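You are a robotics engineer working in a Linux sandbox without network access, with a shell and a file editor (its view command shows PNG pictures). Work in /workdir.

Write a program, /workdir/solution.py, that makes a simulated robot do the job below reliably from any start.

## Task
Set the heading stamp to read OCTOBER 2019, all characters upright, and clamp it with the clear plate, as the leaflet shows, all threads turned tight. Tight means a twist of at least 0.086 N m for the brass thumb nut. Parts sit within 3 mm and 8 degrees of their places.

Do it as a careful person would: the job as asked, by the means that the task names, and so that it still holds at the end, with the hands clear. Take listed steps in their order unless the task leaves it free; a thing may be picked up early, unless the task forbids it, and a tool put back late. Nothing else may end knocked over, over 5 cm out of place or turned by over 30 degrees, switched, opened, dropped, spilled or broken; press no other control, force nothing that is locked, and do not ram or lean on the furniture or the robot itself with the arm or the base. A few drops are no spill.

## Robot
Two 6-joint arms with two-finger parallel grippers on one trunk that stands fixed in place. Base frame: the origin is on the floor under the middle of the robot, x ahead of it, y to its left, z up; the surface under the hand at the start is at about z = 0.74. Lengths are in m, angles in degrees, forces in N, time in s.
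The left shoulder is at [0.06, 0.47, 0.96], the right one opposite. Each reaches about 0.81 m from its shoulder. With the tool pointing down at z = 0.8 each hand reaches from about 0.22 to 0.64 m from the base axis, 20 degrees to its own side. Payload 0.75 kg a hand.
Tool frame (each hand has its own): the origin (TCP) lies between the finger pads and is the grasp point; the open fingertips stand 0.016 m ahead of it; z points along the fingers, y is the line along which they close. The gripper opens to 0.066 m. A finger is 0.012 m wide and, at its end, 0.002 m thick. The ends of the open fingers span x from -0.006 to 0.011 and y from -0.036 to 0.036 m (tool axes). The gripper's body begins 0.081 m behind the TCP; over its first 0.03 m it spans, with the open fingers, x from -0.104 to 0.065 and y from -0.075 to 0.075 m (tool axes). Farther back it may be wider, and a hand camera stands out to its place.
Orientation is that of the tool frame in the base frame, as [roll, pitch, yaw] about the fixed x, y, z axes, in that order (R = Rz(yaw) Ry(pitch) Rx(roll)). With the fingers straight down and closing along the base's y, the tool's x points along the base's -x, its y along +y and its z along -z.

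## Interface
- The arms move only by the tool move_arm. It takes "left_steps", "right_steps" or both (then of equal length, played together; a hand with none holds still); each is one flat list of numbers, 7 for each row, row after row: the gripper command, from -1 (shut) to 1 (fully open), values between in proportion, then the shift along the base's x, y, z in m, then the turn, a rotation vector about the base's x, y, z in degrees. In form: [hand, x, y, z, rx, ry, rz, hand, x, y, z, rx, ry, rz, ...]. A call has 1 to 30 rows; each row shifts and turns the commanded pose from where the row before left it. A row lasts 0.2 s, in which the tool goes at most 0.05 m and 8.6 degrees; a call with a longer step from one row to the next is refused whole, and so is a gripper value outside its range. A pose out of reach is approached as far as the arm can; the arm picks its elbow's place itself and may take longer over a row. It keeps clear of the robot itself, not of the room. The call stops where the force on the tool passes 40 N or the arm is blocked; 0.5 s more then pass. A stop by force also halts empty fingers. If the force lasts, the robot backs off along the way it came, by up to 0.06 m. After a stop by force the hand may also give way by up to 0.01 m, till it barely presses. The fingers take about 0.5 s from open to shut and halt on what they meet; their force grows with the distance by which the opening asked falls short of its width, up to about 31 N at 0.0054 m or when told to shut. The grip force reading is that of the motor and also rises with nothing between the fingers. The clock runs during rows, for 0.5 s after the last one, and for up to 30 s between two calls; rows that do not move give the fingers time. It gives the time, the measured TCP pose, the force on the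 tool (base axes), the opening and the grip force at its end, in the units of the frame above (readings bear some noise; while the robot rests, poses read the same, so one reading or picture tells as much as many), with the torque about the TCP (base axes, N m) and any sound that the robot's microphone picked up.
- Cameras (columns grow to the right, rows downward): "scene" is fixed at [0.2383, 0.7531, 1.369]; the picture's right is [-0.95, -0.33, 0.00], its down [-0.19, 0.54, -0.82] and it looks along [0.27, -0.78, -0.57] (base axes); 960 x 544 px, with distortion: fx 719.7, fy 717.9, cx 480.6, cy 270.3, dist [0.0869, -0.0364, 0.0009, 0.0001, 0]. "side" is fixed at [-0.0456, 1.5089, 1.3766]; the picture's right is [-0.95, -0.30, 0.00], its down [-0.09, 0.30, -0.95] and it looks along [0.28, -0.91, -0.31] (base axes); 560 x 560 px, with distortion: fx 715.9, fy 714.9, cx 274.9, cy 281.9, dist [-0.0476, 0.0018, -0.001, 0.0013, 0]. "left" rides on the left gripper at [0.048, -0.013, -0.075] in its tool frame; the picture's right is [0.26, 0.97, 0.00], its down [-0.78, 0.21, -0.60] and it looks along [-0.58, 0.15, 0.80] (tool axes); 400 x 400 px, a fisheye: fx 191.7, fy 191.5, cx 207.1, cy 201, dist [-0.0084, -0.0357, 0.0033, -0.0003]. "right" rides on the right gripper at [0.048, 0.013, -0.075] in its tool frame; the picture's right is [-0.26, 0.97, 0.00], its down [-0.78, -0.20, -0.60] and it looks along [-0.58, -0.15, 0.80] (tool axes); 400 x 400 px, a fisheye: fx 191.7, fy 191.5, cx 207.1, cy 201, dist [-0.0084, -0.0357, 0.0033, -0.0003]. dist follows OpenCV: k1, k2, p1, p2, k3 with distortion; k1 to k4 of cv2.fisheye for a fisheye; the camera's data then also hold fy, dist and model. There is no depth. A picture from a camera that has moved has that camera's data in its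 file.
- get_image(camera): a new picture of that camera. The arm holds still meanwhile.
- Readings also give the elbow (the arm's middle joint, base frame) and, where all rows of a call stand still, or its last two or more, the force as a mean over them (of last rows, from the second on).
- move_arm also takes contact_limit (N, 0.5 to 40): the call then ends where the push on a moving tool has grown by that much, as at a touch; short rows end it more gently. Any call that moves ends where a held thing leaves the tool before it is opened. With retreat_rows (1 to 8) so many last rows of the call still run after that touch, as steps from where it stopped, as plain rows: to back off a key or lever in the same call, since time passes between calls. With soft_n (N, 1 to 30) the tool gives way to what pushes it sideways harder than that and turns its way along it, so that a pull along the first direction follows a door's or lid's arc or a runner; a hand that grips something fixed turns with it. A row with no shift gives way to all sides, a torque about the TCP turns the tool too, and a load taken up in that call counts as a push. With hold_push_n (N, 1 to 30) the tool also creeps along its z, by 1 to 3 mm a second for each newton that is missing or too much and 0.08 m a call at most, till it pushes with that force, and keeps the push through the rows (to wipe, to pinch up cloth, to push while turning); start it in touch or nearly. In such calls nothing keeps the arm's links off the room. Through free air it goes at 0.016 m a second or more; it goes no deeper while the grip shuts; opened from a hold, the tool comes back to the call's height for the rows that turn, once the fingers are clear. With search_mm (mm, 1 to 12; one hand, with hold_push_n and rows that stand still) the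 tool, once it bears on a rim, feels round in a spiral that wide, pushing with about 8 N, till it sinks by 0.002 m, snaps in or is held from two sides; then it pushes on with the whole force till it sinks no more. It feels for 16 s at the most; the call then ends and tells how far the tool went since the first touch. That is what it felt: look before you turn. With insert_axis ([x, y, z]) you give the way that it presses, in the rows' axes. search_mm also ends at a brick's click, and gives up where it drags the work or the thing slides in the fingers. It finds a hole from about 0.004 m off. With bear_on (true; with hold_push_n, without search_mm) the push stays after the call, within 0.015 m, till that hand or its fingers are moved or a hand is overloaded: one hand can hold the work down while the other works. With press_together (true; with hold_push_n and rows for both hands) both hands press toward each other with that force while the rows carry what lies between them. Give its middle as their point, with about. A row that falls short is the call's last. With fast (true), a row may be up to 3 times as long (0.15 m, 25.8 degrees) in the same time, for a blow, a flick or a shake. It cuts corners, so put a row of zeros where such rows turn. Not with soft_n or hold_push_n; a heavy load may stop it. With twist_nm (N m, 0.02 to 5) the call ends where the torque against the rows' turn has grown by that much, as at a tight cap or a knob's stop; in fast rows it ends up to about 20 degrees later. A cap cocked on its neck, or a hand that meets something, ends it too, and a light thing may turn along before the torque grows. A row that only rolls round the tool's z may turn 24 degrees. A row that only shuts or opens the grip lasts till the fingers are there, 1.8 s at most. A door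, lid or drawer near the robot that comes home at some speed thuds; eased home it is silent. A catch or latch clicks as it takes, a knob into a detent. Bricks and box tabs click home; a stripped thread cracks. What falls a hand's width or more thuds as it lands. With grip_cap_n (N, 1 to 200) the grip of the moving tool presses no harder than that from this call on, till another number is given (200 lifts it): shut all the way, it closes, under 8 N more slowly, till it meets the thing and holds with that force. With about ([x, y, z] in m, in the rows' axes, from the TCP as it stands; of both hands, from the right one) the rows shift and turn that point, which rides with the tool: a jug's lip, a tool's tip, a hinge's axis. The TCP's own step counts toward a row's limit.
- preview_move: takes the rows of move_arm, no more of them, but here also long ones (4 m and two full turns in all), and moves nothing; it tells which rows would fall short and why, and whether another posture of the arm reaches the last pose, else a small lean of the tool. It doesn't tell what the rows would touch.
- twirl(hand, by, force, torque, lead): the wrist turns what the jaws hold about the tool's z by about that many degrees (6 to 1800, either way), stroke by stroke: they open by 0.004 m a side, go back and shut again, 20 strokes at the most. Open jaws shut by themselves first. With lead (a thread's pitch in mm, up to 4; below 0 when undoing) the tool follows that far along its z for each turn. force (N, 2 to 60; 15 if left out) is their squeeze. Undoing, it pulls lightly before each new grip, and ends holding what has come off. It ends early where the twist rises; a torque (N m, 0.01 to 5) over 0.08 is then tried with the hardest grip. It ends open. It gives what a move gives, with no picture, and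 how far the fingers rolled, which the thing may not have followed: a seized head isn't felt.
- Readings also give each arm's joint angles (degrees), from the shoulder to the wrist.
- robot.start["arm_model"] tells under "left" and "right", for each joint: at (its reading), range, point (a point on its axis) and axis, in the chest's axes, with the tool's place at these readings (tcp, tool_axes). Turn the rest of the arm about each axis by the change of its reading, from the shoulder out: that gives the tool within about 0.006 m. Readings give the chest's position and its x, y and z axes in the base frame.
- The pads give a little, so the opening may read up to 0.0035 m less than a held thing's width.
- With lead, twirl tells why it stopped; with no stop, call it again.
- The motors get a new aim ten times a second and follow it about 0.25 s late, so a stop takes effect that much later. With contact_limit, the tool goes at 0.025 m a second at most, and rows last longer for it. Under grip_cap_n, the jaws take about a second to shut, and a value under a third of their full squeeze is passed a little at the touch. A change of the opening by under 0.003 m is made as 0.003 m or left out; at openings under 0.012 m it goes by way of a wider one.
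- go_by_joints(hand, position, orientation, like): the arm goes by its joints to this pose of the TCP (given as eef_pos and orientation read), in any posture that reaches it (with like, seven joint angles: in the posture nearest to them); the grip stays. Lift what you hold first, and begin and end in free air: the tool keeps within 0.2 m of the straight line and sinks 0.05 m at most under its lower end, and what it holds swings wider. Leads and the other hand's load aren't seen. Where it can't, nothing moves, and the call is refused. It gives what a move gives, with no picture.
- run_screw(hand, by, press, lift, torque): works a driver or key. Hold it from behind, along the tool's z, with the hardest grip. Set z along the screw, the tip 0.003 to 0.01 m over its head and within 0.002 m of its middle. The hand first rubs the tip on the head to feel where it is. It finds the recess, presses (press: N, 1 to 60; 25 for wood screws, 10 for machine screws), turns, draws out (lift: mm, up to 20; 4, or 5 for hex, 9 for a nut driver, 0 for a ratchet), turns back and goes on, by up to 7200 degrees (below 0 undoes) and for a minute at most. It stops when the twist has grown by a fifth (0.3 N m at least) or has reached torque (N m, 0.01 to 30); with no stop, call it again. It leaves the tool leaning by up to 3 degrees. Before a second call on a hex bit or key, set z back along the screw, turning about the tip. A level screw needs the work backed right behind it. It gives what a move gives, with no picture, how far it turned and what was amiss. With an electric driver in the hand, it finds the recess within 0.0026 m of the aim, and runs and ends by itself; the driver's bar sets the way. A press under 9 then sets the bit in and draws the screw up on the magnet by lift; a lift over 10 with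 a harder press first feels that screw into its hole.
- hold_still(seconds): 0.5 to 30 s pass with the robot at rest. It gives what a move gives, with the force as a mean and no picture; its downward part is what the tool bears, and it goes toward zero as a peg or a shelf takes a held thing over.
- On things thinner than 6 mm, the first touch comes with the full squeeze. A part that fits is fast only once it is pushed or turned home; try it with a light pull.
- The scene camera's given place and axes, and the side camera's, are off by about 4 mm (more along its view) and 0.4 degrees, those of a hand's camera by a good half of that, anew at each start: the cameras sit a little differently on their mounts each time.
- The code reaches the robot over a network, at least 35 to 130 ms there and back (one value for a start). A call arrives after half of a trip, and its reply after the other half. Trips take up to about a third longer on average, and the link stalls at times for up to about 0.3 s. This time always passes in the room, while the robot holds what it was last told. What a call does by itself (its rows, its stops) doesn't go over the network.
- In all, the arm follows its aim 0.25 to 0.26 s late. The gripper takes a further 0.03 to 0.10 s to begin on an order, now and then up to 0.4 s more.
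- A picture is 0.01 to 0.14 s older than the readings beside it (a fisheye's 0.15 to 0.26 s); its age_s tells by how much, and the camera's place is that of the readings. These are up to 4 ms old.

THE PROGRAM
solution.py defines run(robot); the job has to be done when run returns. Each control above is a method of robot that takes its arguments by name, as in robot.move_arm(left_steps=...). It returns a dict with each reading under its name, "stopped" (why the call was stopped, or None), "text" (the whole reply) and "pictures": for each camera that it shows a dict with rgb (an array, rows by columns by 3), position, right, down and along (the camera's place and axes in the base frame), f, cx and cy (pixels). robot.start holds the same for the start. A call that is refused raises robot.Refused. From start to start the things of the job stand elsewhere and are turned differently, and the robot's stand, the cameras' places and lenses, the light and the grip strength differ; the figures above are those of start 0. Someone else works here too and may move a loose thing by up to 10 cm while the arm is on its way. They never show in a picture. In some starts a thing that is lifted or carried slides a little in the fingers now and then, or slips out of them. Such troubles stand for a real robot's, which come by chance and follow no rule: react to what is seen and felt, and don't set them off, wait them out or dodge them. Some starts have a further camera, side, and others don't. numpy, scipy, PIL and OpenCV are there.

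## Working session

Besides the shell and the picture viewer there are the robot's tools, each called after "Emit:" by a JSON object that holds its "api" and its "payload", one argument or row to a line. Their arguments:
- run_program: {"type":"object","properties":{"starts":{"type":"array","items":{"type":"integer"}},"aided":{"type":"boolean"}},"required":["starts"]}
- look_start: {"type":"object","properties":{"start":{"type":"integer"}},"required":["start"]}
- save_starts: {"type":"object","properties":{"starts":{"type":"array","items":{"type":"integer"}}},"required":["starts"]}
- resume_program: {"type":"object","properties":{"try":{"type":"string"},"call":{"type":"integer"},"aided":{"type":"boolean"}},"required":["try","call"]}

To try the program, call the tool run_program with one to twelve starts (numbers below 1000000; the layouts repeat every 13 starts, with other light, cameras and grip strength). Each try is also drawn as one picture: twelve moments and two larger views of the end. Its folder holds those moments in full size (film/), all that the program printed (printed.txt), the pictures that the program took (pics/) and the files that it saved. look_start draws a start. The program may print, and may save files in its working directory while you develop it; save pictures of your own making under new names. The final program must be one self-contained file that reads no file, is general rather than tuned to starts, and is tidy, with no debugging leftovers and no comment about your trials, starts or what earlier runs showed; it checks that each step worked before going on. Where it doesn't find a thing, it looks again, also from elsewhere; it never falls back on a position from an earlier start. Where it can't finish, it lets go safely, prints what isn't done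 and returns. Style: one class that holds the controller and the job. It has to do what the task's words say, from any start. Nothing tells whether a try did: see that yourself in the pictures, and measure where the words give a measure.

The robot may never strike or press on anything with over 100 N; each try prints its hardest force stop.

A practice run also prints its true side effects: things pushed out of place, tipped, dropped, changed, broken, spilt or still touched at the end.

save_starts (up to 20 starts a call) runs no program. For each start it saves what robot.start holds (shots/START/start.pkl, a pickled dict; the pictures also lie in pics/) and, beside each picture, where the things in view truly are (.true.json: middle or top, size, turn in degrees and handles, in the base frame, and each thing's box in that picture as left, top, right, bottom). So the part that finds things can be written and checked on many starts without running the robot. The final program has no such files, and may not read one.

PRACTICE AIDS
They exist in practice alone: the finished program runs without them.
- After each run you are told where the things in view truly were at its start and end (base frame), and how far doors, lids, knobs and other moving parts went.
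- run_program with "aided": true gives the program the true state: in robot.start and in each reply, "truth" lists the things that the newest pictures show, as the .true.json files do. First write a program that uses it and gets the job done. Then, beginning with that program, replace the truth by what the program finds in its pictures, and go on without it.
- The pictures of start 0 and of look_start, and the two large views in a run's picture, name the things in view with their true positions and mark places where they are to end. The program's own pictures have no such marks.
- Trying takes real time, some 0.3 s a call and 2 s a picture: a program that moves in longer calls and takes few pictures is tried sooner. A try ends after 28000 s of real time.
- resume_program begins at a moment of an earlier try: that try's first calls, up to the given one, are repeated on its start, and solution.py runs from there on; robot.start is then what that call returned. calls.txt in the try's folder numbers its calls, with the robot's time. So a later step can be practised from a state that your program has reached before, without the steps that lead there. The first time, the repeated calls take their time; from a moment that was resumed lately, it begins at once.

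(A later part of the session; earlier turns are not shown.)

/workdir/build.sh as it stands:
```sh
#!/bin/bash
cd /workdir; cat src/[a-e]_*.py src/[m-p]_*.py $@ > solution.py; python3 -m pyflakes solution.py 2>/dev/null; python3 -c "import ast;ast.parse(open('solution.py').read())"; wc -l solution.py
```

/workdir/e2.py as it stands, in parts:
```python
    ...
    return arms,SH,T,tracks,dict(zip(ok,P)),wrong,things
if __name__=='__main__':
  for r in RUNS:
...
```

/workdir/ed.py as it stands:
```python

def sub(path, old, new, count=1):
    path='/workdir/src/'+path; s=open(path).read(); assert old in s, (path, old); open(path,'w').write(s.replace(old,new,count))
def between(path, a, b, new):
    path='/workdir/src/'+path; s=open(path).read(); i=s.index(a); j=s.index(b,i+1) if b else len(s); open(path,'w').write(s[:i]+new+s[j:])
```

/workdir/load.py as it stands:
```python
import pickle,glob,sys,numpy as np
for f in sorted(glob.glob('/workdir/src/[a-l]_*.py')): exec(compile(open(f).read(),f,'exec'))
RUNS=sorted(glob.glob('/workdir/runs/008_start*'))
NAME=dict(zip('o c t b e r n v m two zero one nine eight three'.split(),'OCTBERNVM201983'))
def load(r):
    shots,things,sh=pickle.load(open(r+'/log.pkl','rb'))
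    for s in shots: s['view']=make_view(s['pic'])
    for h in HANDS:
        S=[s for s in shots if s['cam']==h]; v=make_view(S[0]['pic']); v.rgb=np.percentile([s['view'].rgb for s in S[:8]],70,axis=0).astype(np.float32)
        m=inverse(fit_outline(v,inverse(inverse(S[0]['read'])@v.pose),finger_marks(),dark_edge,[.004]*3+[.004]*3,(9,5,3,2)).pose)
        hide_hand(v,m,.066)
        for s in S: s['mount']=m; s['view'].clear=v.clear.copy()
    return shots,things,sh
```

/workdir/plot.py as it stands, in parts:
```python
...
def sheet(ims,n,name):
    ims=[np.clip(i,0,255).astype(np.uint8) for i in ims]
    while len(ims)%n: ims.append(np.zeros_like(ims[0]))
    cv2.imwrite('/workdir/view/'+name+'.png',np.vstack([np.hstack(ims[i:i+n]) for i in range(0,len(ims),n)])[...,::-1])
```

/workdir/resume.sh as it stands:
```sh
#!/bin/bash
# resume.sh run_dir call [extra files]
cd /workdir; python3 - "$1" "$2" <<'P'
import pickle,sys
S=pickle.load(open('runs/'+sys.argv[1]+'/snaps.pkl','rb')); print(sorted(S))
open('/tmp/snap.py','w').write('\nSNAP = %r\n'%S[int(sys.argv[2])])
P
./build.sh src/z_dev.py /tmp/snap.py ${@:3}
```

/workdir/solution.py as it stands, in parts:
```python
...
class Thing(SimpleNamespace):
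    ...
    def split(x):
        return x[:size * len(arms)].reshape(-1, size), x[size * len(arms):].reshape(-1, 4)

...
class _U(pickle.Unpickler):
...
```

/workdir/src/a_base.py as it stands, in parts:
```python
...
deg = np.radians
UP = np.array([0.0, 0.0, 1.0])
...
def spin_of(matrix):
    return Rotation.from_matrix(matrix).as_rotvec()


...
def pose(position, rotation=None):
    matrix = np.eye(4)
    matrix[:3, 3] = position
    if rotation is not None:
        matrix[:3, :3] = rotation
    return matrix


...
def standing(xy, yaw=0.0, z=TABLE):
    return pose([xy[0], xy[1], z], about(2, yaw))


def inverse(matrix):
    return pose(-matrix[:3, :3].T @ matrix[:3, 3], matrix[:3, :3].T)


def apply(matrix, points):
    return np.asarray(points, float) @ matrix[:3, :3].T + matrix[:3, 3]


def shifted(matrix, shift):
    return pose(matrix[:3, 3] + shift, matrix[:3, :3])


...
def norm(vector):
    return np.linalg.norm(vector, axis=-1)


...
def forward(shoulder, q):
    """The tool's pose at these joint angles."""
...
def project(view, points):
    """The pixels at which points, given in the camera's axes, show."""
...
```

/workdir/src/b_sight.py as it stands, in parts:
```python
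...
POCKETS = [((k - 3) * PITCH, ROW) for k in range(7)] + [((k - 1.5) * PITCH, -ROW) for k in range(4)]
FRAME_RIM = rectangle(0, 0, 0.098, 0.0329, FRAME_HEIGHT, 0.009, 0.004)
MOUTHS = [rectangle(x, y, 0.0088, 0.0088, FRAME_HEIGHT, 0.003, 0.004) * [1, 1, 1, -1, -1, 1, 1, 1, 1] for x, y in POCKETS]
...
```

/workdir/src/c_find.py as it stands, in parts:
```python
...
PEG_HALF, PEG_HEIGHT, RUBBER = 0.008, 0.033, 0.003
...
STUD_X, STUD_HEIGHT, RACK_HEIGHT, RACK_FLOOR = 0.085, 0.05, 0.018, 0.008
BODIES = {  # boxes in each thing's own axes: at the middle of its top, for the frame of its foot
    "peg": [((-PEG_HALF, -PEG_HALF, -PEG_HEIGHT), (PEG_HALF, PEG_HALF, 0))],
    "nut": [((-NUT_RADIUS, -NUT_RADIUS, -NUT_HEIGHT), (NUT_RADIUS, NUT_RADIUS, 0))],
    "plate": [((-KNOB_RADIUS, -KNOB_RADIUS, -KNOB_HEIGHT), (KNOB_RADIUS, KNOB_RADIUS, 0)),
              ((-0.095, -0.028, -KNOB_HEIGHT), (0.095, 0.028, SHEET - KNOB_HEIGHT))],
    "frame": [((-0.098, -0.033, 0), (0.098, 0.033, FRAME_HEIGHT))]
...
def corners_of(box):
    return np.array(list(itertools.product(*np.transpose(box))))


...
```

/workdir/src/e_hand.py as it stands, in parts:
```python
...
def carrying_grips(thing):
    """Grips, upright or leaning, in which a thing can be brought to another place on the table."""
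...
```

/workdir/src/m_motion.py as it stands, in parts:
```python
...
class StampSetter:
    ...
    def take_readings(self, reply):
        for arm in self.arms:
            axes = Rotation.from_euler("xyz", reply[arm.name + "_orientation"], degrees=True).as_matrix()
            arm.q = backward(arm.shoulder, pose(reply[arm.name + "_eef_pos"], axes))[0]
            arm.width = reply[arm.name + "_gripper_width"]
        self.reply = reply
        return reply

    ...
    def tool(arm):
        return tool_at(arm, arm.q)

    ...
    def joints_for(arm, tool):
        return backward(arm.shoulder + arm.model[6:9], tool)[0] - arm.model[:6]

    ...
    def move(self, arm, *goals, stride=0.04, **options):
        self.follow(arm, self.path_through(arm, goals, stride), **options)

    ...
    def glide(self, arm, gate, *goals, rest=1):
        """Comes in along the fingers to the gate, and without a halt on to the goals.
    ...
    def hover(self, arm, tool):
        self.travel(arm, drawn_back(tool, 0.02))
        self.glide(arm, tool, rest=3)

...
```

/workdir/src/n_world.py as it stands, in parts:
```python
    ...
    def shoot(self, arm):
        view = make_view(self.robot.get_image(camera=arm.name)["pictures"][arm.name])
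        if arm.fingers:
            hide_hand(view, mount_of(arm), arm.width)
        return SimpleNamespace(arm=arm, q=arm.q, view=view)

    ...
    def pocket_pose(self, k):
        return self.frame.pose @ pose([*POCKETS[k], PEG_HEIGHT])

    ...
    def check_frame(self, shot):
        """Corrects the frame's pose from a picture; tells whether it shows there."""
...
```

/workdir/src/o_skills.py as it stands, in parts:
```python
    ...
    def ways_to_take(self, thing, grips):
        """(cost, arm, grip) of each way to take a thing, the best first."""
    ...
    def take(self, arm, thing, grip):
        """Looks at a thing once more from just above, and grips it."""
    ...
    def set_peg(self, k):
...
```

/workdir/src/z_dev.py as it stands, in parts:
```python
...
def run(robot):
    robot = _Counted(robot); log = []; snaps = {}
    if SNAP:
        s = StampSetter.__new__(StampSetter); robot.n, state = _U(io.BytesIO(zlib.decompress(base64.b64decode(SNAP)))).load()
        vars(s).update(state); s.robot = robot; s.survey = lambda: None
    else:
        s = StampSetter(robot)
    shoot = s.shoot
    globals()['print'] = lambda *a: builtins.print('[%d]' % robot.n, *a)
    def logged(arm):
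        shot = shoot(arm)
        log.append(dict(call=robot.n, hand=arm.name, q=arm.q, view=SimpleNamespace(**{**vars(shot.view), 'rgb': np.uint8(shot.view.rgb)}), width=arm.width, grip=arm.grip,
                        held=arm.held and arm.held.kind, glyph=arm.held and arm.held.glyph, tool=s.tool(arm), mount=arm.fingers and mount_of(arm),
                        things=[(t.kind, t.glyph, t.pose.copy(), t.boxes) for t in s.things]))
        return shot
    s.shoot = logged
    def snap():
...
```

Emit:
{"api": "run_program", "payload": {
  "starts": [0,2,3,5]
}}

```text
start 0: the program ran to its end; ended at 300 s after 141 calls; force stops 0; side effects: type t is still touched; picture: runs/013_start0/film.png
truly, at the start (base frame, m): stamp frame middle [0.324, -0.175, 0.765], turned -116.0 degrees; letter o peg middle [0.549, 0.023, 0.756], turned -18.0 degrees; letter c peg middle [0.443, 0.036, 0.756], turned 69.0 degrees; letter t peg middle [0.538, 0.298, 0.756], turned -125.0 degrees; letter o peg middle [0.417, 0.164, 0.756], turned -120.0 degrees; letter b peg middle [0.38, 0.113, 0.756], turned -128.0 degrees; letter e peg middle [0.665, 0.231, 0.756], turned 143.0 degrees; letter r peg middle [0.681, 0.324, 0.756], turned -52.0 degrees; figure two peg middle [0.519, -0.029, 0.756], turned -91.0 degrees; figure zero peg middle [0.453, -0.058, 0.756], turned 158.0 degrees; figure one peg middle [0.372, -0.342, 0.756], turned 42.0 degrees; figure nine peg middle [0.61, -0.235, 0.756], turned 119.0 degrees; clear clamp plate middle [0.607, -0.063, 0.753], turned 92.0 degrees; brass thumb nut middle [0.5, -0.173, 0.747], turned -3.0 degrees; brass thumb nut middle [0.691, -0.216, 0.747], turned 139.0 degrees; letter m peg middle [0.528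, 0.103, 0.764], turned -90.0 degrees
truly, at the end (base frame, m): stamp frame middle [0.297, 0.03, 0.765], turned -23.0 degrees; letter o peg middle [0.265, 0.121, 0.756], turned 90.0 degrees; letter c peg middle [0.266, 0.062, 0.758], turned -23.0 degrees; letter t peg middle [0.286, 0.055, 0.796], turned -23.0 degrees; letter o peg middle [0.247, 0.07, 0.758], turned -23.0 degrees; letter b peg middle [0.38, 0.113, 0.756], turned -128.0 degrees; letter e peg middle [0.665, 0.231, 0.756], turned 143.0 degrees; letter r peg middle [0.681, 0.324, 0.756], turned -52.0 degrees; figure two peg middle [0.519, -0.029, 0.756], turned -91.0 degrees; figure zero peg middle [0.453, -0.058, 0.756], turned 158.0 degrees; figure one peg middle [0.372, -0.342, 0.756], turned 42.0 degrees; figure nine peg middle [0.61, -0.235, 0.756], turned 119.0 degrees; clear clamp plate middle [0.607, -0.063, 0.753], turned 92.0 degrees; brass thumb nut middle [0.5, -0.173, 0.747], turned -3.0 degrees; brass thumb nut middle [0.691, -0.216, 0.747], turned 139.0 degrees; letter m peg middle [0.528, 0.103, 0.764], turned -90.0 degrees
[58] rack 0.561 0.151 89 | rack 0.523 -0.289 90 | leaflet 0.760 -0.086 -3 | N 0.609 0.103 -89 | 2 0.516 -0.029 -92 | V 0.567 0.166 -0 | O 0.546 0.023 -17 | 0 0.450 -0.058 158 | M 0.525 0.103 -90 | 8 0.548 -0.243 -90 | 3 0.549 -0.327 180 | C 0.440 0.036 69 | 9 0.607 -0.234 119 | T 0.535 0.298 -126 | O 0.414 0.163 -120 | E 0.663 0.231 144 | B 0.377 0.112 -128 | 1 0.370 -0.343 42 | R 0.679 0.324 -51 | frame 0.321 -0.175 -116 | plate 0.604 -0.063 92 | nut 0.497 -0.174 0 | nut 0.687 -0.215 0
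[58] frame to [0.295 0.03 ] -23 0.005437994036600724
[61]    frame 212 0.69 [-0.5  0.1] -0.03
[62]    descended [-0.7 -1.  -0.5]
[63]    took frame None width 0.0424 lean 0
[65]    set down [-1.6 -0.1 -0.4]
[69] peg 0 O 136.4
[75]    descended [-1.2  1.6 -1.5]
[76]    took peg O width 0.0149 lean 25
[78]    set down [ 1.5  0.2 -0.9]
[82] peg 0 O 176.2
[86]    descended [-0.6  0.2  0.2]
[87]    took peg O width 0.0149 lean 0
[89]    held O 0.88 [ 1.2  1.  -1.5] [0.3 0.7] -178.8 0.0149
[92]    frame 93 0.81 [-0.2  0.2] -0.3
[93]    insert [-0.6  0.5  8.4] [1.0, -2.5, 4.2]
[94]    seated [-0.2  0.3  0.5] [0.7, -2.8, 13.8]
[96] peg 1 C 205.1
[100]    descended [-0.2  1.   0.7]
[101]    took peg C width 0.0149 lean 0
[103]    held C 0.88 [ 1.   0.5 -2.1] [-0.2  0.1] -0.6 0.0149
[106]    frame 84 0.66 [0.1 0.3] -0.19
[107]    insert [0.  0.2 9.3] [1.2, -2.7, 4.8]
[108]    seated [-0.5 -0.1  1.3] [-1.6, 3.1, 15.6]
[110] peg 2 T 231.8
[114]    descended [0.  0.2 1.8]
[115]    took peg T width 0.0149 lean 0
[117]    held T 0.91 [-0.3 -0.3 -0. ] [-0.3 -0.3] 0.2 0.0149
[122]    held T 0.66 [4.1 0.6 7.1] [ 0.1 -0.7] -0.5 0.0149
[122]    frame 146 0.67 [1.  0.6] 0.08
[123]    insert [ 0.6  0.3 13.1] [0.2, -2.1, 13.0]
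[126]    held T 0.42 [ 8.8  1.5 16. ] [-0.4 -1.4] 1.3 0.0149
[126]    frame 140 0.65 [-0.1  0.1] -0.02
[127]    insert [ 0.2  0.2 12.4] [-2.0, 3.5, 12.6]
[130]    held T 0.78 [-1.3 -0.5 -1.8] [-0.2 -0.2] 0.4 0.0149
[130]    frame 135 0.64 [-0.  -0.3] 0.04
[131]    insert [-0.1  0.3 12.2] [0.1, -1.3, 11.5]
[134]    held T 0.47 [ 8.2  1.3 13.8] [ 0.4 -1.2] -4.7 0.0149
[134]    frame 137 0.65 [0.1 0.1] -0.1
[135]    insert [ 0.1  0.4 12.7] [0.9, -1.4, 12.9]
[138]    held T 0.77 [-1.7 -0.6 -2.5] [-0.3 -0.2] 0.4 0.0149
[138]    frame 139 0.66 [-0.1 -0.1] 0.04
[139]    insert [-0.2 -0.  12. ] [0.2, -2.1, 13.9]
[141] SETBACK the peg won't go into its pocket

start 2: the program ran to its end; ended at 126 s after 64 calls; force stops 1, the hardest at 40 N; side effects: type frame is still touched; picture: runs/013_start2/film.png
truly, at the start (base frame, m): stamp frame middle [0.48, -0.02, 0.765], turned -90.0 degrees; letter o peg middle [0.63, 0.215, 0.756], turned -91.0 degrees; letter c peg middle [0.376, 0.037, 0.756], turned 179.0 degrees; letter t peg middle [0.369, -0.031, 0.756], turned -174.0 degrees; letter o peg middle [0.348, -0.085, 0.756], turned -102.0 degrees; letter b peg middle [0.643, 0.181, 0.756], turned 167.0 degrees; letter e peg middle [0.353, 0.09, 0.756], turned 36.0 degrees; letter r peg middle [0.559, 0.092, 0.756], turned -68.0 degrees; figure two peg middle [0.302, -0.047, 0.756], turned -175.0 degrees; figure zero peg middle [0.61, -0.241, 0.756], turned -33.0 degrees; figure one peg middle [0.561, -0.372, 0.756], turned -176.0 degrees; figure nine peg middle [0.553, -0.259, 0.756], turned 141.0 degrees; clear clamp plate middle [0.609, -0.046, 0.753], turned -69.0 degrees; brass thumb nut middle [0.365, -0.267, 0.747], turned -121.0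 degrees; brass thumb nut middle [0.565, -0.181, 0.747], turned 94.0 degrees; letter m peg middle [0.478, 0.153, 0.764], turned -90.0 degrees
truly, at the end (base frame, m): stamp frame middle [0.469, -0.03, 0.766], turned -90.0 degrees; letter o peg middle [0.63, 0.215, 0.756], turned -91.0 degrees; letter c peg middle [0.376, 0.037, 0.756], turned 179.0 degrees; letter t peg middle [0.369, -0.031, 0.756], turned -174.0 degrees; letter o peg middle [0.348, -0.085, 0.756], turned -102.0 degrees; letter b peg middle [0.643, 0.181, 0.756], turned 167.0 degrees; letter e peg middle [0.353, 0.09, 0.756], turned 36.0 degrees; letter r peg middle [0.559, 0.092, 0.756], turned -68.0 degrees; figure two peg middle [0.302, -0.047, 0.756], turned -175.0 degrees; figure zero peg middle [0.61, -0.241, 0.756], turned -33.0 degrees; figure one peg middle [0.561, -0.372, 0.756], turned -176.0 degrees; figure nine peg middle [0.553, -0.259, 0.756], turned 141.0 degrees; clear clamp plate middle [0.609, -0.046, 0.753], turned -69.0 degrees; brass thumb nut middle [0.365, -0.267, 0.747], turned -121.0 degrees; brass thumb nut middle [0.565, -0.181, 0.747], turned 94.0 degrees; figure eight peg middle [0.501, -0.193, 0.764], turned -90.0 degrees
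[58] rack 0.517 0.214 90 | rack 0.483 -0.233 90 | leaflet 0.707 -0.017 -3 | R 0.561 0.096 -67 | N 0.564 0.157 -90 | 8 0.505 -0.189 -89 | O 0.632 0.218 -91 | V 0.521 0.219 0 | 1 0.566 -0.368 -175 | 3 0.505 -0.273 180 | 9 0.557 -0.255 142 | B 0.644 0.185 167 | 0 0.614 -0.236 -32 | C 0.379 0.040 -180 | M 0.480 0.156 -90 | T 0.372 -0.027 -174 | E 0.355 0.093 37 | O 0.351 -0.081 -102 | 2 0.305 -0.043 -175 | frame 0.483 -0.016 -90 | plate 0.611 -0.041 111 | nut 0.569 -0.177 0 | peg 0.382 -0.304 -72 | nut 0.369 -0.264 0
[58] frame to [0.235 0.015] 90 0.02848574025680077
[61]    frame 179 0.6 [-1.2 -0.1] -0.16
[62]    descended [-1.2 -0.3  0.2]
[63]    took frame None width 0.0423 lean 15
[64] Traceback (most recent call last):
  File "solution.py", line 1536, in run
    globals().get('experiment', StampSetter.run)(s)
    ~~~~~~~~~~~~~~~~~~~~~~~~~~~~~~~~~~~~~~~~~~~~^^^
  File "solution.py", line 1473, in run
    self.bring_frame()
    ~~~~~~~~~~~~~~~~^^
  File "solution.py", line 1532, in g
    snap(); return f(*a)
                   ~^^^^
  File "solution.py", line 1403, in bring_frame
    self.set_down(arm, place)
    ~~~~~~~~~~~~~^^^^^^^^^^^^
  File "solution.py", line 1348, in set_down
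    self.travel(arm, shifted(tool, 0.012 * UP))
    ~~~~~~~~~~~^^^^^^^^^^^^^^^^^^^^^^^^^^^^^^^^
  File "solution.py", line 956, in travel
    self.cross(arm, goal, rest)
    ~~~~~~~~~~^^^^^^^^^^^^^^^^^
  File "solution.py", line 972, in cross
    self.follow(arm, path + path[-1:] * (len(down) > 1) + down, rest, free=True)
    ~~~~~~~~~~~^^^^^^^^^^^^^^^^^^^^^^^^^^^^^^^^^^^^^^^^^^^^^^^^^^^^^^^^^^^^^^^^^
  File "solution.py", line 917, in follow
    raise Setback(f"the {arm.name} arm has stopped: {self.reply['stopped']}")
<run_path>.Setback: the right arm has stopped: stopped in row 5 (right hand): the force on the tool passed its limit at 40 N (the readings are from after the stop); the commanded pose is now the measured one

start 3: the program ran to its end; ended at 126 s after 64 calls; force stops 0; side effects: none; picture: runs/013_start3/film.png
truly, at the start (base frame, m): stamp frame middle [0.368, -0.105, 0.765], turned 172.0 degrees; letter o peg middle [0.363, 0.151, 0.756], turned -128.0 degrees; letter c peg middle [0.575, 0.335, 0.756], turned -6.0 degrees; letter t peg middle [0.324, 0.062, 0.756], turned 154.0 degrees; letter o peg middle [0.478, 0.067, 0.756], turned 63.0 degrees; letter b peg middle [0.661, 0.248, 0.756], turned -125.0 degrees; letter e peg middle [0.512, 0.334, 0.756], turned 9.0 degrees; letter r peg middle [0.431, 0.046, 0.756], turned 59.0 degrees; figure two peg middle [0.315, -0.191, 0.756], turned -169.0 degrees; figure zero peg middle [0.511, -0.35, 0.756], turned -129.0 degrees; figure one peg middle [0.568, -0.365, 0.756], turned 104.0 degrees; figure nine peg middle [0.588, -0.242, 0.756], turned 122.0 degrees; clear clamp plate middle [0.579, -0.017, 0.753], turned 75.0 degrees; brass thumb nut middle [0.593,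 -0.176, 0.747], turned 21.0 degrees; brass thumb nut middle [0.676, -0.334, 0.747], turned 14.0 degrees; letter m peg middle [0.478, 0.153, 0.764], turned -90.0 degrees
truly, at the end (base frame, m): stamp frame middle [0.365, -0.109, 0.765], turned 171.0 degrees; letter o peg middle [0.363, 0.151, 0.756], turned -128.0 degrees; letter c peg middle [0.575, 0.335, 0.756], turned -6.0 degrees; letter t peg middle [0.324, 0.062, 0.756], turned 154.0 degrees; letter o peg middle [0.478, 0.067, 0.756], turned 63.0 degrees; letter b peg middle [0.661, 0.248, 0.756], turned -125.0 degrees; letter e peg middle [0.512, 0.334, 0.756], turned 9.0 degrees; letter r peg middle [0.431, 0.046, 0.756], turned 59.0 degrees; figure two peg middle [0.315, -0.191, 0.756], turned -169.0 degrees; figure zero peg middle [0.511, -0.35, 0.756], turned -129.0 degrees; figure one peg middle [0.568, -0.365, 0.756], turned 104.0 degrees; figure nine peg middle [0.588, -0.242, 0.756], turned 122.0 degrees; clear clamp plate middle [0.579, -0.017, 0.753], turned 75.0 degrees; brass thumb nut middle [0.593, -0.176, 0.747], turned 21.0 degrees; brass thumb nut middle [0.676, -0.334, 0.747], turned 14.0 degrees; figure eight peg middle [0.501, -0.193, 0.764], turned -90.0 degrees
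[58] rack 0.514 0.211 90 | rack 0.479 -0.233 90 | leaflet 0.678 -0.017 3 | N 0.563 0.158 -89 | O 0.479 0.071 63 | R 0.433 0.049 60 | V 0.520 0.220 1 | M 0.479 0.157 -89 | 8 0.504 -0.189 -90 | 9 0.592 -0.238 123 | C 0.575 0.340 -6 | O 0.364 0.154 -127 | 1 0.572 -0.361 104 | E 0.511 0.338 10 | 3 0.504 -0.273 180 | T 0.325 0.065 154 | 2 0.317 -0.188 -169 | 0 0.514 -0.347 -129 | B 0.661 0.253 -125 | frame 0.370 -0.103 172 | plate 0.581 -0.012 76 | nut 0.681 -0.331 0 | nut 0.596 -0.173 0
[58] frame to [ 0.295 -0.03 ] -158 0.005437994036600724
[61]    frame 203 0.66 [0.2 0. ] -0.35
[62]    descended [-0.3 -0.9  1.1]
[63]    took frame None width 0.0423 lean 0
[64] Traceback (most recent call last):
  File "solution.py", line 1536, in run
    globals().get('experiment', StampSetter.run)(s)
    ~~~~~~~~~~~~~~~~~~~~~~~~~~~~~~~~~~~~~~~~~~~~^^^
  File "solution.py", line 1473, in run
    self.bring_frame()
    ~~~~~~~~~~~~~~~~^^
  File "solution.py", line 1532, in g
    snap(); return f(*a)
                   ~^^^^
  File "solution.py", line 1403, in bring_frame
    self.set_down(arm, place)
    ~~~~~~~~~~~~~^^^^^^^^^^^^
  File "solution.py", line 1348, in set_down
    self.travel(arm, shifted(tool, 0.012 * UP))
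    ~~~~~~~~~~~^^^^^^^^^^^^^^^^^^^^^^^^^^^^^^^^
  File "solution.py", line 956, in travel
    self.cross(arm, goal, rest)
    ~~~~~~~~~~^^^^^^^^^^^^^^^^^
  File "solution.py", line 972, in cross
    self.follow(arm, path + path[-1:] * (len(down) > 1) + down, rest, free=True)
    ~~~~~~~~~~~^^^^^^^^^^^^^^^^^^^^^^^^^^^^^^^^^^^^^^^^^^^^^^^^^^^^^^^^^^^^^^^^^
  File "solution.py", line 917, in follow
    raise Setback(f"the {arm.name} arm has stopped: {self.reply['stopped']}")
<run_path>.Setback: the right arm has stopped: stopped in row 4 (right hand): the held thing left the tool; the commanded pose is now the measured one

start 5: the program ran to its end; ended at 131 s after 64 calls; force stops 1, the hardest at 40 N; side effects: type frame is still touched; picture: runs/013_start5/film.png
truly, at the start (base frame, m): stamp frame middle [0.482, -0.125, 0.765], turned -90.0 degrees; letter o peg middle [0.428, 0.092, 0.756], turned -137.0 degrees; letter c peg middle [0.695, 0.189, 0.756], turned -159.0 degrees; letter t peg middle [0.361, -0.31, 0.756], turned 146.0 degrees; letter o peg middle [0.647, -0.184, 0.756], turned -86.0 degrees; letter b peg middle [0.591, -0.106, 0.756], turned -72.0 degrees; letter e peg middle [0.431, 0.234, 0.756], turned -11.0 degrees; letter r peg middle [0.567, -0.044, 0.756], turned -80.0 degrees; figure two peg middle [0.613, -0.461, 0.756], turned 42.0 degrees; figure zero peg middle [0.665, -0.253, 0.756], turned -117.0 degrees; figure one peg middle [0.407, -0.443, 0.756], turned -44.0 degrees; figure nine peg middle [0.393, -0.407, 0.756], turned -176.0 degrees; clear clamp plate middle [0.358, -0.131, 0.753], turned -71.0 degrees; brass thumb nut middle [0.553, -0.154, 0.747], turned 150.0 degrees; brass thumb nut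 middle [0.623, -0.309, 0.747], turned 146.0 degrees; letter m peg middle [0.478, 0.053, 0.764], turned -90.0 degrees
truly, at the end (base frame, m): stamp frame middle [0.467, -0.134, 0.767], turned -90.0 degrees; letter o peg middle [0.428, 0.092, 0.756], turned -137.0 degrees; letter c peg middle [0.695, 0.189, 0.756], turned -159.0 degrees; letter t peg middle [0.361, -0.31, 0.756], turned 146.0 degrees; letter o peg middle [0.647, -0.184, 0.756], turned -86.0 degrees; letter b peg middle [0.591, -0.106, 0.756], turned -72.0 degrees; letter e peg middle [0.431, 0.234, 0.756], turned -11.0 degrees; letter r peg middle [0.567, -0.044, 0.756], turned -80.0 degrees; figure two peg middle [0.613, -0.461, 0.756], turned 42.0 degrees; figure zero peg middle [0.665, -0.253, 0.756], turned -117.0 degrees; figure one peg middle [0.407, -0.443, 0.756], turned -44.0 degrees; figure nine peg middle [0.393, -0.407, 0.756], turned -176.0 degrees; clear clamp plate middle [0.358, -0.131, 0.753], turned -71.0 degrees; brass thumb nut middle [0.553, -0.154, 0.747], turned 150.0 degrees; brass thumb nut middle [0.623, -0.309, 0.747], turned 146.0 degrees; figure eight peg middle [0.501, -0.293, 0.764], turned -90.0 degrees
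[58] rack 0.521 0.088 90 | rack 0.483 -0.334 90 | leaflet 0.712 -0.227 -3 | B 0.597 -0.109 -71 | N 0.568 0.050 -90 | R 0.573 -0.047 -81 | M 0.484 0.050 -90 | V 0.527 0.113 -1 | 8 0.506 -0.296 -90 | 3 0.506 -0.380 179 | 2 0.618 -0.464 41 | 1 0.412 -0.445 -44 | 9 0.399 -0.409 -175 | O 0.652 -0.187 -86 | T 0.366 -0.313 146 | O 0.434 0.090 -138 | E 0.438 0.232 -11 | 0 0.670 -0.257 -118 | C 0.703 0.185 -161 | frame 0.488 -0.128 -90 | plate 0.363 -0.133 109 | nut 0.627 -0.312 0 | nut 0.559 -0.158 0
[58] frame to [ 0.235 -0.015] 90 0.026756105079125847
[61]    frame 201 0.68 [-0.8 -0.2] -0.03
[62]    descended [ 0.1 -0.7  0.6]
[63]    took frame None width 0.0423 lean 0
[64] Traceback (most recent call last):
  File "solution.py", line 1536, in run
    globals().get('experiment', StampSetter.run)(s)
    ~~~~~~~~~~~~~~~~~~~~~~~~~~~~~~~~~~~~~~~~~~~~^^^
  File "solution.py", line 1473, in run
    self.bring_frame()
    ~~~~~~~~~~~~~~~~^^
  File "solution.py", line 1532, in g
    snap(); return f(*a)
                   ~^^^^
  File "solution.py", line 1403, in bring_frame
    self.set_down(arm, place)
    ~~~~~~~~~~~~~^^^^^^^^^^^^
  File "solution.py", line 1348, in set_down
    self.travel(arm, shifted(tool, 0.012 * UP))
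    ~~~~~~~~~~~^^^^^^^^^^^^^^^^^^^^^^^^^^^^^^^^
  File "solution.py", line 956, in travel
    self.cross(arm, goal, rest)
    ~~~~~~~~~~^^^^^^^^^^^^^^^^^
  File "solution.py", line 972, in cross
    self.follow(arm, path + path[-1:] * (len(down) > 1) + down, rest, free=True)
    ~~~~~~~~~~~^^^^^^^^^^^^^^^^^^^^^^^^^^^^^^^^^^^^^^^^^^^^^^^^^^^^^^^^^^^^^^^^^
  File "solution.py", line 917, in follow
    raise Setback(f"the {arm.name} arm has stopped: {self.reply['stopped']}")
<run_path>.Setback: the right arm has stopped: stopped in row 6 (right hand): the force on the tool passed its limit at 40 N (the readings are from after the stop); the commanded pose is now the measured one
```

```bash
cd /workdir; ls runs/013_start5/film runs/013_start5/pics | tail -22 | tr '\n' ' '; head -c 900 shots/0/pics/000_scene.true.json; cat > st.py <<'E'
import pickle,base64,zlib,io,builtins,sys
exec(open('solution.py').read())
S=pickle.load(open('runs/%s/snaps.pkl'%sys.argv[1],'rb')); print(sorted(S))
n,st=_U(io.BytesIO(zlib.decompress(base64.b64decode(S[max(S)])))).load()
print('\n'.join(l for l in st['reply']['text'].split('\n') if not l.startswith('chest') and (len(sys.argv)<3 or l.startswith(sys.argv[2]))))
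E
python3 st.py 013_start5 right;  python3 st.py 013_start3 right; python3 - <<'E'
import cv2,numpy as np,glob
f=sorted(glob.glob('/workdir/runs/013_start5/film/*'))[-2:]+sorted(glob.glob('/workdir/runs/013_start3/film/*'))[-2:]
I=[cv2.imread(x) for x in f]; print([i.shape for i in I])
I=[cv2.resize(i,(640,363)) for i in I]
cv2.imwrite('/workdir/view/a.png',np.vstack([np.hstack(I[:2]),np.hstack(I[2:])]))
E
```

```text
050_right.json 050_right.png 053_right.json 053_right.png 055_right.json 055_right.png 058_right.json 058_right.png 060_right.json 060_right.png 063_right.json 063_right.png 065_right.json 065_right.png 068_right.json 068_right.png 070_right.json 070_right.png 073_right.json 073_right.png 077_right.json 077_right.png {"time_s": 0.0, "things": [{"name": "stamp frame", "centre": [0.324, -0.175, 0.765], "size": [0.196, 0.066, 0.05], "yaw": -116.0, "tilt": 0, "foot_top_z": [0.74, 0.79], "box": [573, 214, 685, 298]}, {"name": "letter o peg", "centre": [0.549, 0.023, 0.756], "size": [0.016, 0.016, 0.033], "yaw": -18.0, "tilt": 0, "foot_top_z": [0.74, 0.773], "box": [436, 288, 453, 315]}, {"name": "letter c peg", "centre": [0.443, 0.036, 0.756], "size": [0.016, 0.016, 0.033], "yaw": 69.0, "tilt": 0, "foot_top_z": [0.74, 0.773], "box": [506, 309, 523, 336]}, {"name": "letter t peg", "centre": [0.538, 0.298, 0.756], "size": [0.016, 0.016, 0.033], "yaw": -125.0, "tilt": 0, "foot_top_z": [0.74, 0.773], "box": [350, 434, 373, 468]}, {"name": "letter o peg", "centre": [0.417, 0.164, 0.756], "size": [0.016, 0.016, 0.033], "yaw": -120.0, "tilt": 0, "foot_top_z": [0.74, 0.773], "box": [496, 376, 514, 407]}, {"name":[58, 64]
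right_eef_pos: [0.4561, -0.1414, 0.7736]
right_orientation: [-172.9, 3.1, 90.4]
right_wrist_force: [1.0, 0.6, -3.4]
right_wrist_torque: [-0.19, 0.32, 0.11]
right_gripper_width: 0.0423
right_grip_force: 33.1
right_joint angles: [38.9, 51.1, 0.0, 64.8, 2.2, 71.6, 127.8]
right_elbow: [0.2708, -0.3001, 1.1022]
right joints allow a turn about the tool's z of: [40.0, -300.0]
[58, 64]
right_eef_pos: [0.3743, -0.0904, 0.8157]
right_orientation: [-178.6, 2.8, 171.4]
right_wrist_force: [4.0, 3.7, 1.1]
right_wrist_torque: [-0.17, 0.23, -0.01]
right_gripper_width: 0.0
right_grip_force: 18.3
right_joint angles: [51.6, 37.6, 0.0, 81.6, -3.5, 60.8, 61.9]
right_elbow: [0.2028, -0.2889, 1.1609]
right joints allow a turn about the tool's z of: [110.0, -230.0]
[(400, 640, 3), (400, 640, 3), (400, 640, 3), (400, 640, 3)]
```

View /workdir/view/a.png

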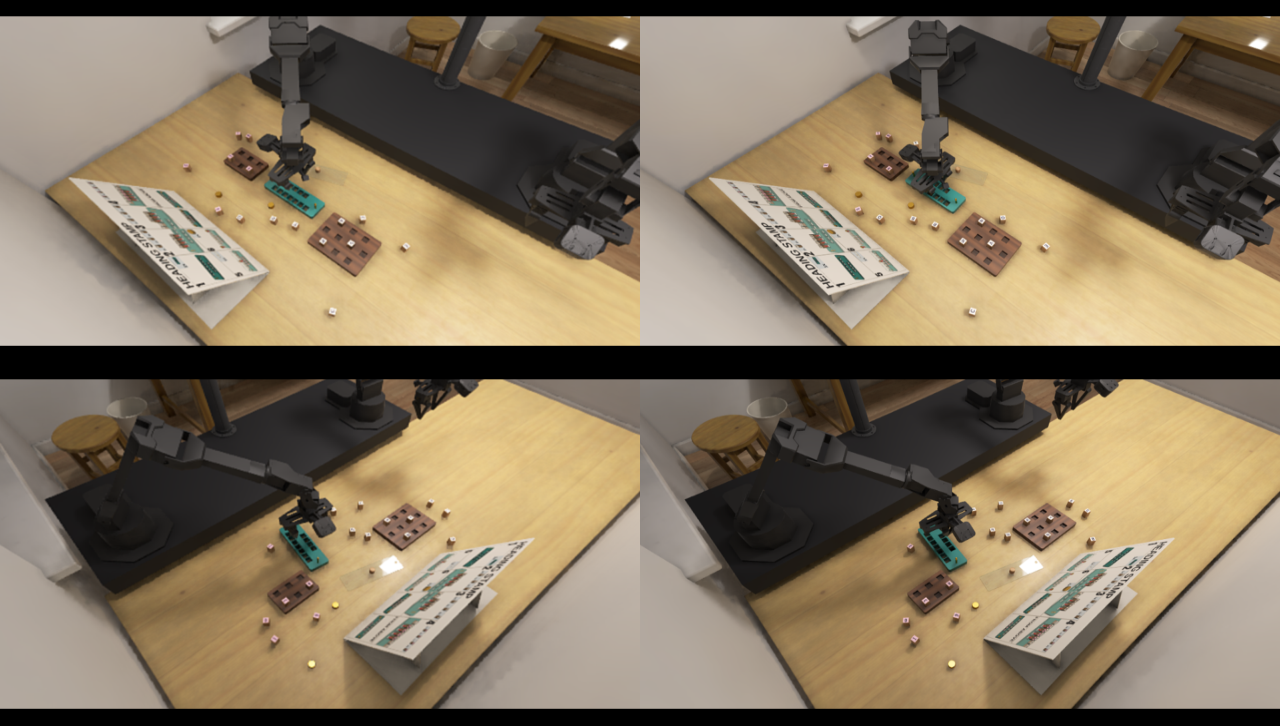

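```bash
cd /workdir; python3 - <<'E'
from ed import *
sub('z_dev.py',"""lambda *a: builtins.print('[%d]' % robot.n, *a)""","""lambda *a: builtins.print('[%d]' % robot.n, *a, file=open('log.txt', 'a'))""")
E
cat > src/x_lift.py <<'E'


def experiment(s):
    _, arm, grip = s.ways_to_take(s.frame, carrying_grips(s.frame))[0]
    s.take(arm, s.frame, grip)
    t0 = s.tool(arm); q = arm.q
    for h in range(5, 75, 5):
        goal = s.joints_for(arm, shifted(t0, h / 1000 * UP))
        before, after = forward(arm.shoulder, q), forward(arm.shoulder, goal); q = goal
        r = s.take_readings(s.robot.move_arm(**{arm.name + '_steps': [-1, 0, 0, 0.005, 0, 0, 0] + [-1, 0, 0, 0, 0, 0, 0] * 2}))
        print(h, np.round((s.tool(arm)[:3, 3] - t0[:3, 3]) * 1e3, 1), np.round(np.degrees(spin_of(s.tool(arm)[:3, :3] @ t0[:3, :3].T)), 1), r[arm.name + '_wrist_force'], r[arm.name + '_wrist_torque'], arm.width, r['stopped'])
        if r['stopped']: break
        if h % 20 == 0: s.robot.get_image(camera='scene'); s.shoot(arm)
E
./resume.sh 013_start5 58 src/x_lift.py
```

```text
[58, 64]
1555 solution.py
```

Emit:
{"api": "resume_program", "payload": {
  "try": "013_start5",
  "call": 58
}}

```text
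start 5: the program ran to its end; ended at 114 s after 25 calls; force stops 1, the hardest at 40 N; side effects: type frame is still touched; type frame does not stay where it was left; picture: runs/014_start5/film.png
truly, at the start (base frame, m): stamp frame middle [0.482, -0.125, 0.765], turned -90.0 degrees; letter o peg middle [0.428, 0.092, 0.756], turned -137.0 degrees; letter c peg middle [0.695, 0.189, 0.756], turned -159.0 degrees; letter t peg middle [0.361, -0.31, 0.756], turned 146.0 degrees; letter o peg middle [0.647, -0.184, 0.756], turned -86.0 degrees; letter b peg middle [0.591, -0.106, 0.756], turned -72.0 degrees; letter e peg middle [0.431, 0.234, 0.756], turned -11.0 degrees; letter r peg middle [0.567, -0.044, 0.756], turned -80.0 degrees; figure two peg middle [0.613, -0.461, 0.756], turned 42.0 degrees; figure zero peg middle [0.665, -0.253, 0.756], turned -117.0 degrees; figure one peg middle [0.407, -0.443, 0.756], turned -44.0 degrees; figure nine peg middle [0.393, -0.407, 0.756], turned -176.0 degrees; clear clamp plate middle [0.358, -0.131, 0.753], turned -71.0 degrees; brass thumb nut middle [0.553, -0.154, 0.747], turned 150.0 degrees; brass thumb nut middle [0.623, -0.309, 0.747], turned 146.0 degrees; letter m peg middle [0.478, 0.053, 0.764], turned -90.0 degrees
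truly, at the end (base frame, m): stamp frame middle [0.465, -0.139, 0.772], turned -90.0 degrees; letter o peg middle [0.428, 0.092, 0.756], turned -137.0 degrees; letter c peg middle [0.695, 0.189, 0.756], turned -159.0 degrees; letter t peg middle [0.361, -0.31, 0.756], turned 146.0 degrees; letter o peg middle [0.647, -0.184, 0.756], turned -86.0 degrees; letter b peg middle [0.591, -0.106, 0.756], turned -72.0 degrees; letter e peg middle [0.431, 0.234, 0.756], turned -11.0 degrees; letter r peg middle [0.567, -0.044, 0.756], turned -80.0 degrees; figure two peg middle [0.613, -0.461, 0.756], turned 42.0 degrees; figure zero peg middle [0.665, -0.253, 0.756], turned -117.0 degrees; figure one peg middle [0.407, -0.443, 0.756], turned -44.0 degrees; figure nine peg middle [0.393, -0.407, 0.756], turned -176.0 degrees; clear clamp plate middle [0.358, -0.131, 0.753], turned -71.0 degrees; brass thumb nut middle [0.553, -0.154, 0.747], turned 150.0 degrees; brass thumb nut middle [0.623, -0.309, 0.747], turned 146.0 degrees; figure eight peg middle [0.501, -0.293, 0.764], turned -90.0 degrees
```

```bash
cd /workdir; d=$(ls -d runs/* | tail -1); echo $d; cat $d/log.txt; ls $d/pics | tail -8
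```

```text
runs/014_start5
[61]    frame 199 0.65 [-0.1 -0.2] -0.13
[62]    descended [ 0.7 -0.1  1.6]
[63]    took frame None width 0.0423 lean 0
[64] 5 [ 0.  -0.1  0. ] [-0.  0.  0.] [2.3, 2.3, -0.5] [0.18, -0.4, -0.06] 0.0423 None
[65] 10 [-1.8 -1.4 -0.1] [-0.5  0.5  0.4] [-3.1, -2.3, -5.3] [0.27, -0.34, 0.0] 0.0423 None
[66] 15 [-3.  -2.6  0.4] [-0.8  0.9  0.5] [2.2, 0.6, -6.9] [0.3, -0.46, 0.06] 0.0423 None
[67] 20 [-4.4 -3.5  0.7] [-1.1  1.3  0.4] [6.0, 5.3, -11.0] [0.3, -0.28, 0.04] 0.0423 None
[70] 25 [-6.2 -4.9  1.2] [-1.6  1.8  0.4] [3.6, 2.1, -13.7] [0.26, -0.28, 0.06] 0.0423 None
[71] 30 [-7.5 -6.2  1.6] [-2.   2.2  0.3] [10.4, 8.4, -16.8] [0.24, -0.18, 0.05] 0.0423 None
[72] 35 [-9.1 -7.6  2.8] [-2.3  2.6  0.1] [8.3, 6.8, -17.5] [0.19, -0.15, 0.03] 0.0423 None
[73] 40 [-10.3  -8.6   3.3] [-2.6  3.   0.1] [11.1, 8.9, -18.9] [0.18, -0.12, 0.03] 0.0423 None
[76] 45 [-12.1  -9.8   4.2] [-3.   3.4 -0. ] [6.8, 6.0, -22.3] [0.2, -0.13, 0.02] 0.0423 None
[77] 50 [-13.2 -10.8   4.8] [-3.3  3.8  0. ] [8.5, 7.3, -23.1] [0.23, -0.1, 0.01] 0.0423 None
[78] 55 [-14.7 -12.1   5.6] [-3.7  4.2 -0. ] [13.6, 12.1, -25.5] [0.2, -0.14, -0.04] 0.0423 None
[79] 60 [-15.5 -12.8   7. ] [-3.9  4.5 -0.1] [13.6, 11.2, -28.4] [0.23, -0.11, 0.03] 0.0423 None
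[82] 65 [-14.4 -12.2  11. ] [-4.   4.7 -0. ] [19.7, 16.7, -29.9] [0.15, -0.01, 0.03] 0.0423 None
[83] 70 [-16.4 -13.6   9.6] [-4.4  5.  -0. ] [2.1, 1.6, -4.1] [-0.21, 0.33, 0.03] 0.0423 stopped in row 3 (right hand): the force on the tool passed its limit at 40 N (the readings are from after the stop); the commanded pose is now the measured one
092_scene.json
092_scene.png
093_right.json
093_right.png
098_scene.json
098_scene.png
099_right.json
099_right.png
```

```bash
cd /workdir; cat > t14.py <<'E'
import json,glob,numpy as np
exec(open('load.py').read())
sh=np.array([[.06,.47],[.06,-.47]])
for k in list(range(13))+[100,101,102]:
    T={}
    for f in glob.glob(f'shots/{k}/pics/*.true.json'):
        for t in json.load(open(f))['things']: T[(t['name'],tuple(t['centre']))]=t
    fr=[t for t in T.values() if 'frame' in t['name']]
    if not fr: print(k,'none'); continue
    fr=fr[0]; P=standing(fr['centre'],deg(fr['yaw']))
    d=lambda pts:np.min([norm(apply(P,[(*p,0) for p in pts])[:,:2]-s) for s in sh],0)
    print(k,fr['centre'][:2],fr['yaw'],'studs',d([(-.085,0),(.085,0)]).round(3),'pockets',d(POCKETS).max().round(3),'mid',d([(0,0)]).round(3), {kk:v for kk,v in fr.items() if kk not in('name','centre','yaw','box','size','tilt','foot_top_z')})
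E
python3 t14.py
```

```text
0 [0.324, -0.175] -116.0 studs [0.478 0.315] pockets 0.46 mid [0.396] {}
1 [0.519, -0.138] 6.0 studs [0.495 0.642] pockets 0.629 mid [0.566] {}
2 [0.48, -0.02] -90.0 studs [0.583 0.556] pockets 0.642 mid [0.616] {}
3 [0.368, -0.105] 172.0 studs [0.528 0.438] pockets 0.509 mid [0.478] {}
4 [0.414, -0.106] 51.0 studs [0.423 0.592] pockets 0.568 mid [0.508] {}
5 [0.482, -0.125] -90.0 studs [0.602 0.496] pockets 0.599 mid [0.545] {}
6 [0.419, -0.084] -17.0 studs [0.496 0.569] pockets 0.572 mid [0.527] {}
7 [0.505, -0.109] -92.0 studs [0.632 0.521] pockets 0.628 mid [0.573] {}
8 [0.435, -0.097] -8.0 studs [0.482 0.584] pockets 0.581 mid [0.529] {}
9 [0.411, -0.089] 11.0 studs [0.452 0.589] pockets 0.578 mid [0.518] {}
10 [0.494, -0.018] -88.0 studs [0.59  0.571] pockets 0.649 mid [0.627] {}
11 [0.405, -0.11] -39.0 studs [0.499 0.513] pockets 0.525 mid [0.499] {}
12 [0.367, -0.054] -117.0 studs [0.566 0.433] pockets 0.58 mid [0.517] {}
100 [0.411, -0.089] 11.0 studs [0.452 0.589] pockets 0.578 mid [0.518] {}
101 [0.494, -0.017] -88.0 studs [0.589 0.571] pockets 0.649 mid [0.627] {}
102 [0.405, -0.11] -39.0 studs [0.499 0.513] pockets 0.525 mid [0.499] {}
```

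```bash
cd /workdir; cat > show.py <<'E'
import sys,builtins,pickle
exec(open('load.py').read()); builtins.Thing=Thing
from plot import sheet
def draw(im,view,pts,col,z,off):
    for p in project(view,pts): cv2.circle(im,tuple(np.int32(((p+.5)*z-.5-off)*4)),3,col,-1,cv2.LINE_AA,2)
def edges(box):
    c=corners_of(box); return np.vstack([np.linspace(a,b,int(norm(a-b)/.002)+2) for a,b in itertools.combinations(c,2) if (a!=b).sum()==1])
def crop(e,z=3,win=(110,50,310,250),over=True):
    v=e['view']; im=cv2.resize(v.rgb,None,fx=z,fy=z,interpolation=cv2.INTER_CUBIC)[win[1]*z:win[3]*z,win[0]*z:win[2]*z].copy(); off=np.array(win[:2])*z
    if over and e['mount'] is not None:
        cam=e['tool']@e['mount']
        for kind,g,P,boxes in e['things']:
            if kind=='frame':
                draw(im,v,apply(inverse(cam)@P,np.vstack([FRAME_RIM]+MOUTHS)[:,:3]),(255,0,0),z,off)
                draw(im,v,apply(inverse(cam)@P,[(x+.003*np.cos(a),.003*np.sin(a),STUD_HEIGHT) for x in(-STUD_X,STUD_X) for a in np.arange(8)*np.pi/4]),(255,0,255),z,off)
        if e['held']:
            for b in BODIES[e['held']]: draw(im,v,apply(inverse(e['mount'])@inverse(e['grip']),edges(np.array(b))),(0,0,255),z,off)
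    cv2.putText(im,str(e['call']),(5,20),0,.6,(255,255,0),2); return im
if __name__=='__main__':
    L=pickle.load(open('runs/%s/log.pkl'%sys.argv[1],'rb')); calls=[int(c) for c in sys.argv[2].split(',')]
    z=int(sys.argv[3]) if len(sys.argv)>3 else 2; win=eval(sys.argv[4]) if len(sys.argv)>4 else (110,70,310,270); over=len(sys.argv)<6
    sheet([crop(e,z,win,over) for c in calls for e in L if e['call']==c],max(1,1300//(z*(win[2]-win[0]))),'a')
E
python3 show.py 013_start0 89,92,103,106,117,122,126,138 3 "(140,110,248,270)" no
```

```text
(no output)
```

View /workdir/view/a.png

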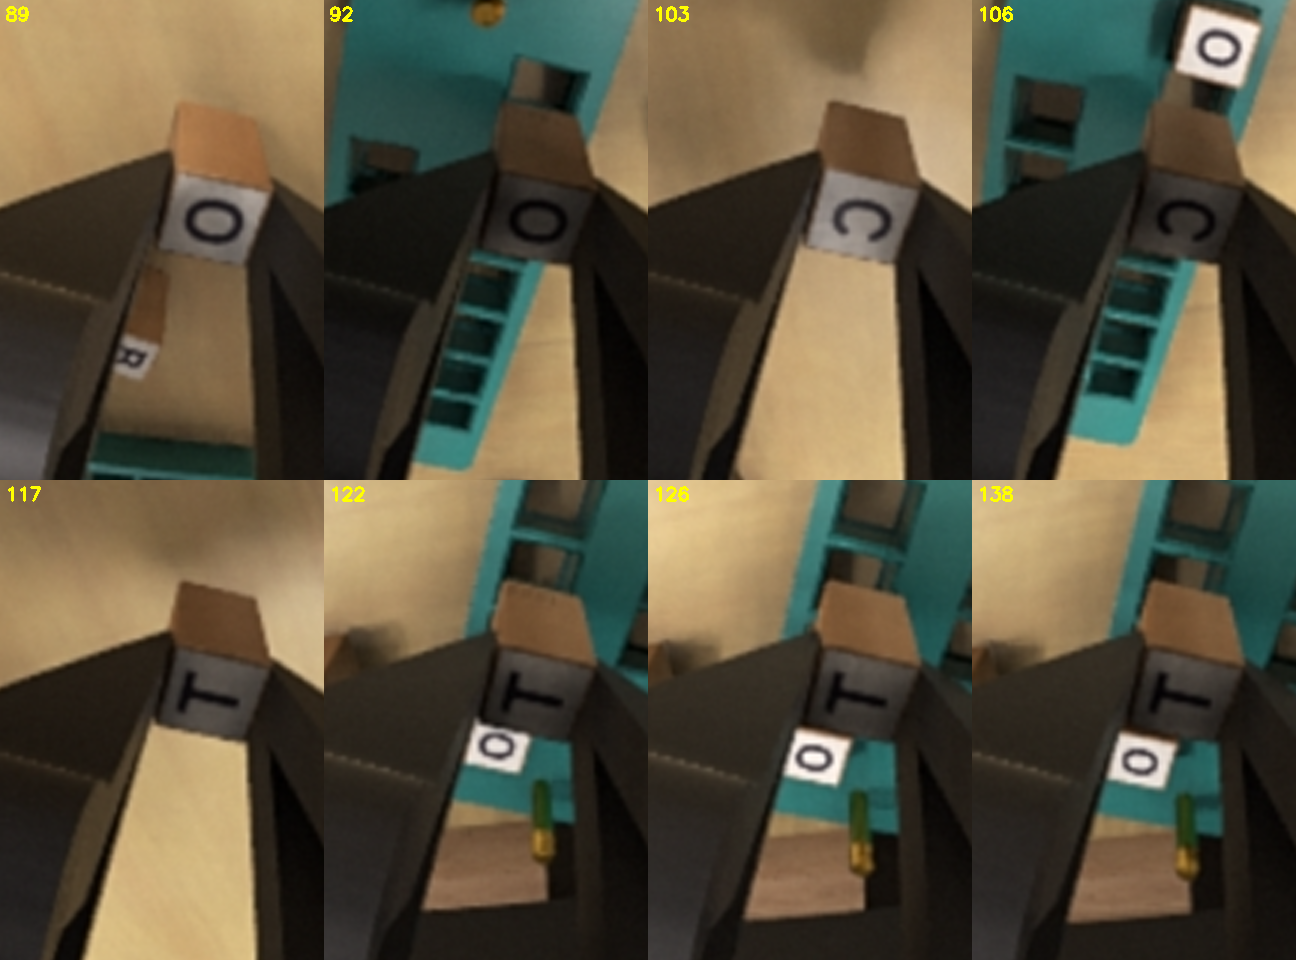

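```bash
cd /workdir; cat > src/x_map.py <<'E'


def experiment(s):
    def insert(arm, k):
        def goal(height, off=(0, 0)):
            return s.pocket_pose(k) @ pose([*off, height]) @ arm.grip
        def foot():
            return apply(inverse(s.pocket_pose(k)) @ s.tool(arm) @ inverse(arm.grip), [0, 0, -PEG_HEIGHT]) + PEG_HEIGHT * UP
        gate = PEG_HEIGHT + 0.004; out = []
        s.hover(arm, goal(gate + 0.006)); s.check_frame(s.shoot(arm))
        rng = np.random.default_rng(1)
        for n in range(70):
            off = rng.normal(0, 0.0014, 2)
            s.glide(arm, goal(gate, off), goal(0.008, off))
            out.append((off, foot(), np.degrees(spin_of((inverse(s.pocket_pose(k)) @ s.tool(arm) @ inverse(arm.grip))[:3, :3])), s.reply[arm.name + '_wrist_force']))
            s.move(arm, goal(gate + 0.012, off), stride=0.008)
            if n % 10 == 9:
                s.glide(arm, goal(gate), rest=3); s.check_frame(s.shoot(arm))
        pickle.dump(out, open('out.pkl', 'wb'))
    s.insert = insert
    s.set_peg(2)
E
./resume.sh 013_start0 110 src/x_map.py
```

```text
[58, 69, 82, 96, 110, 141]
1563 solution.py
```

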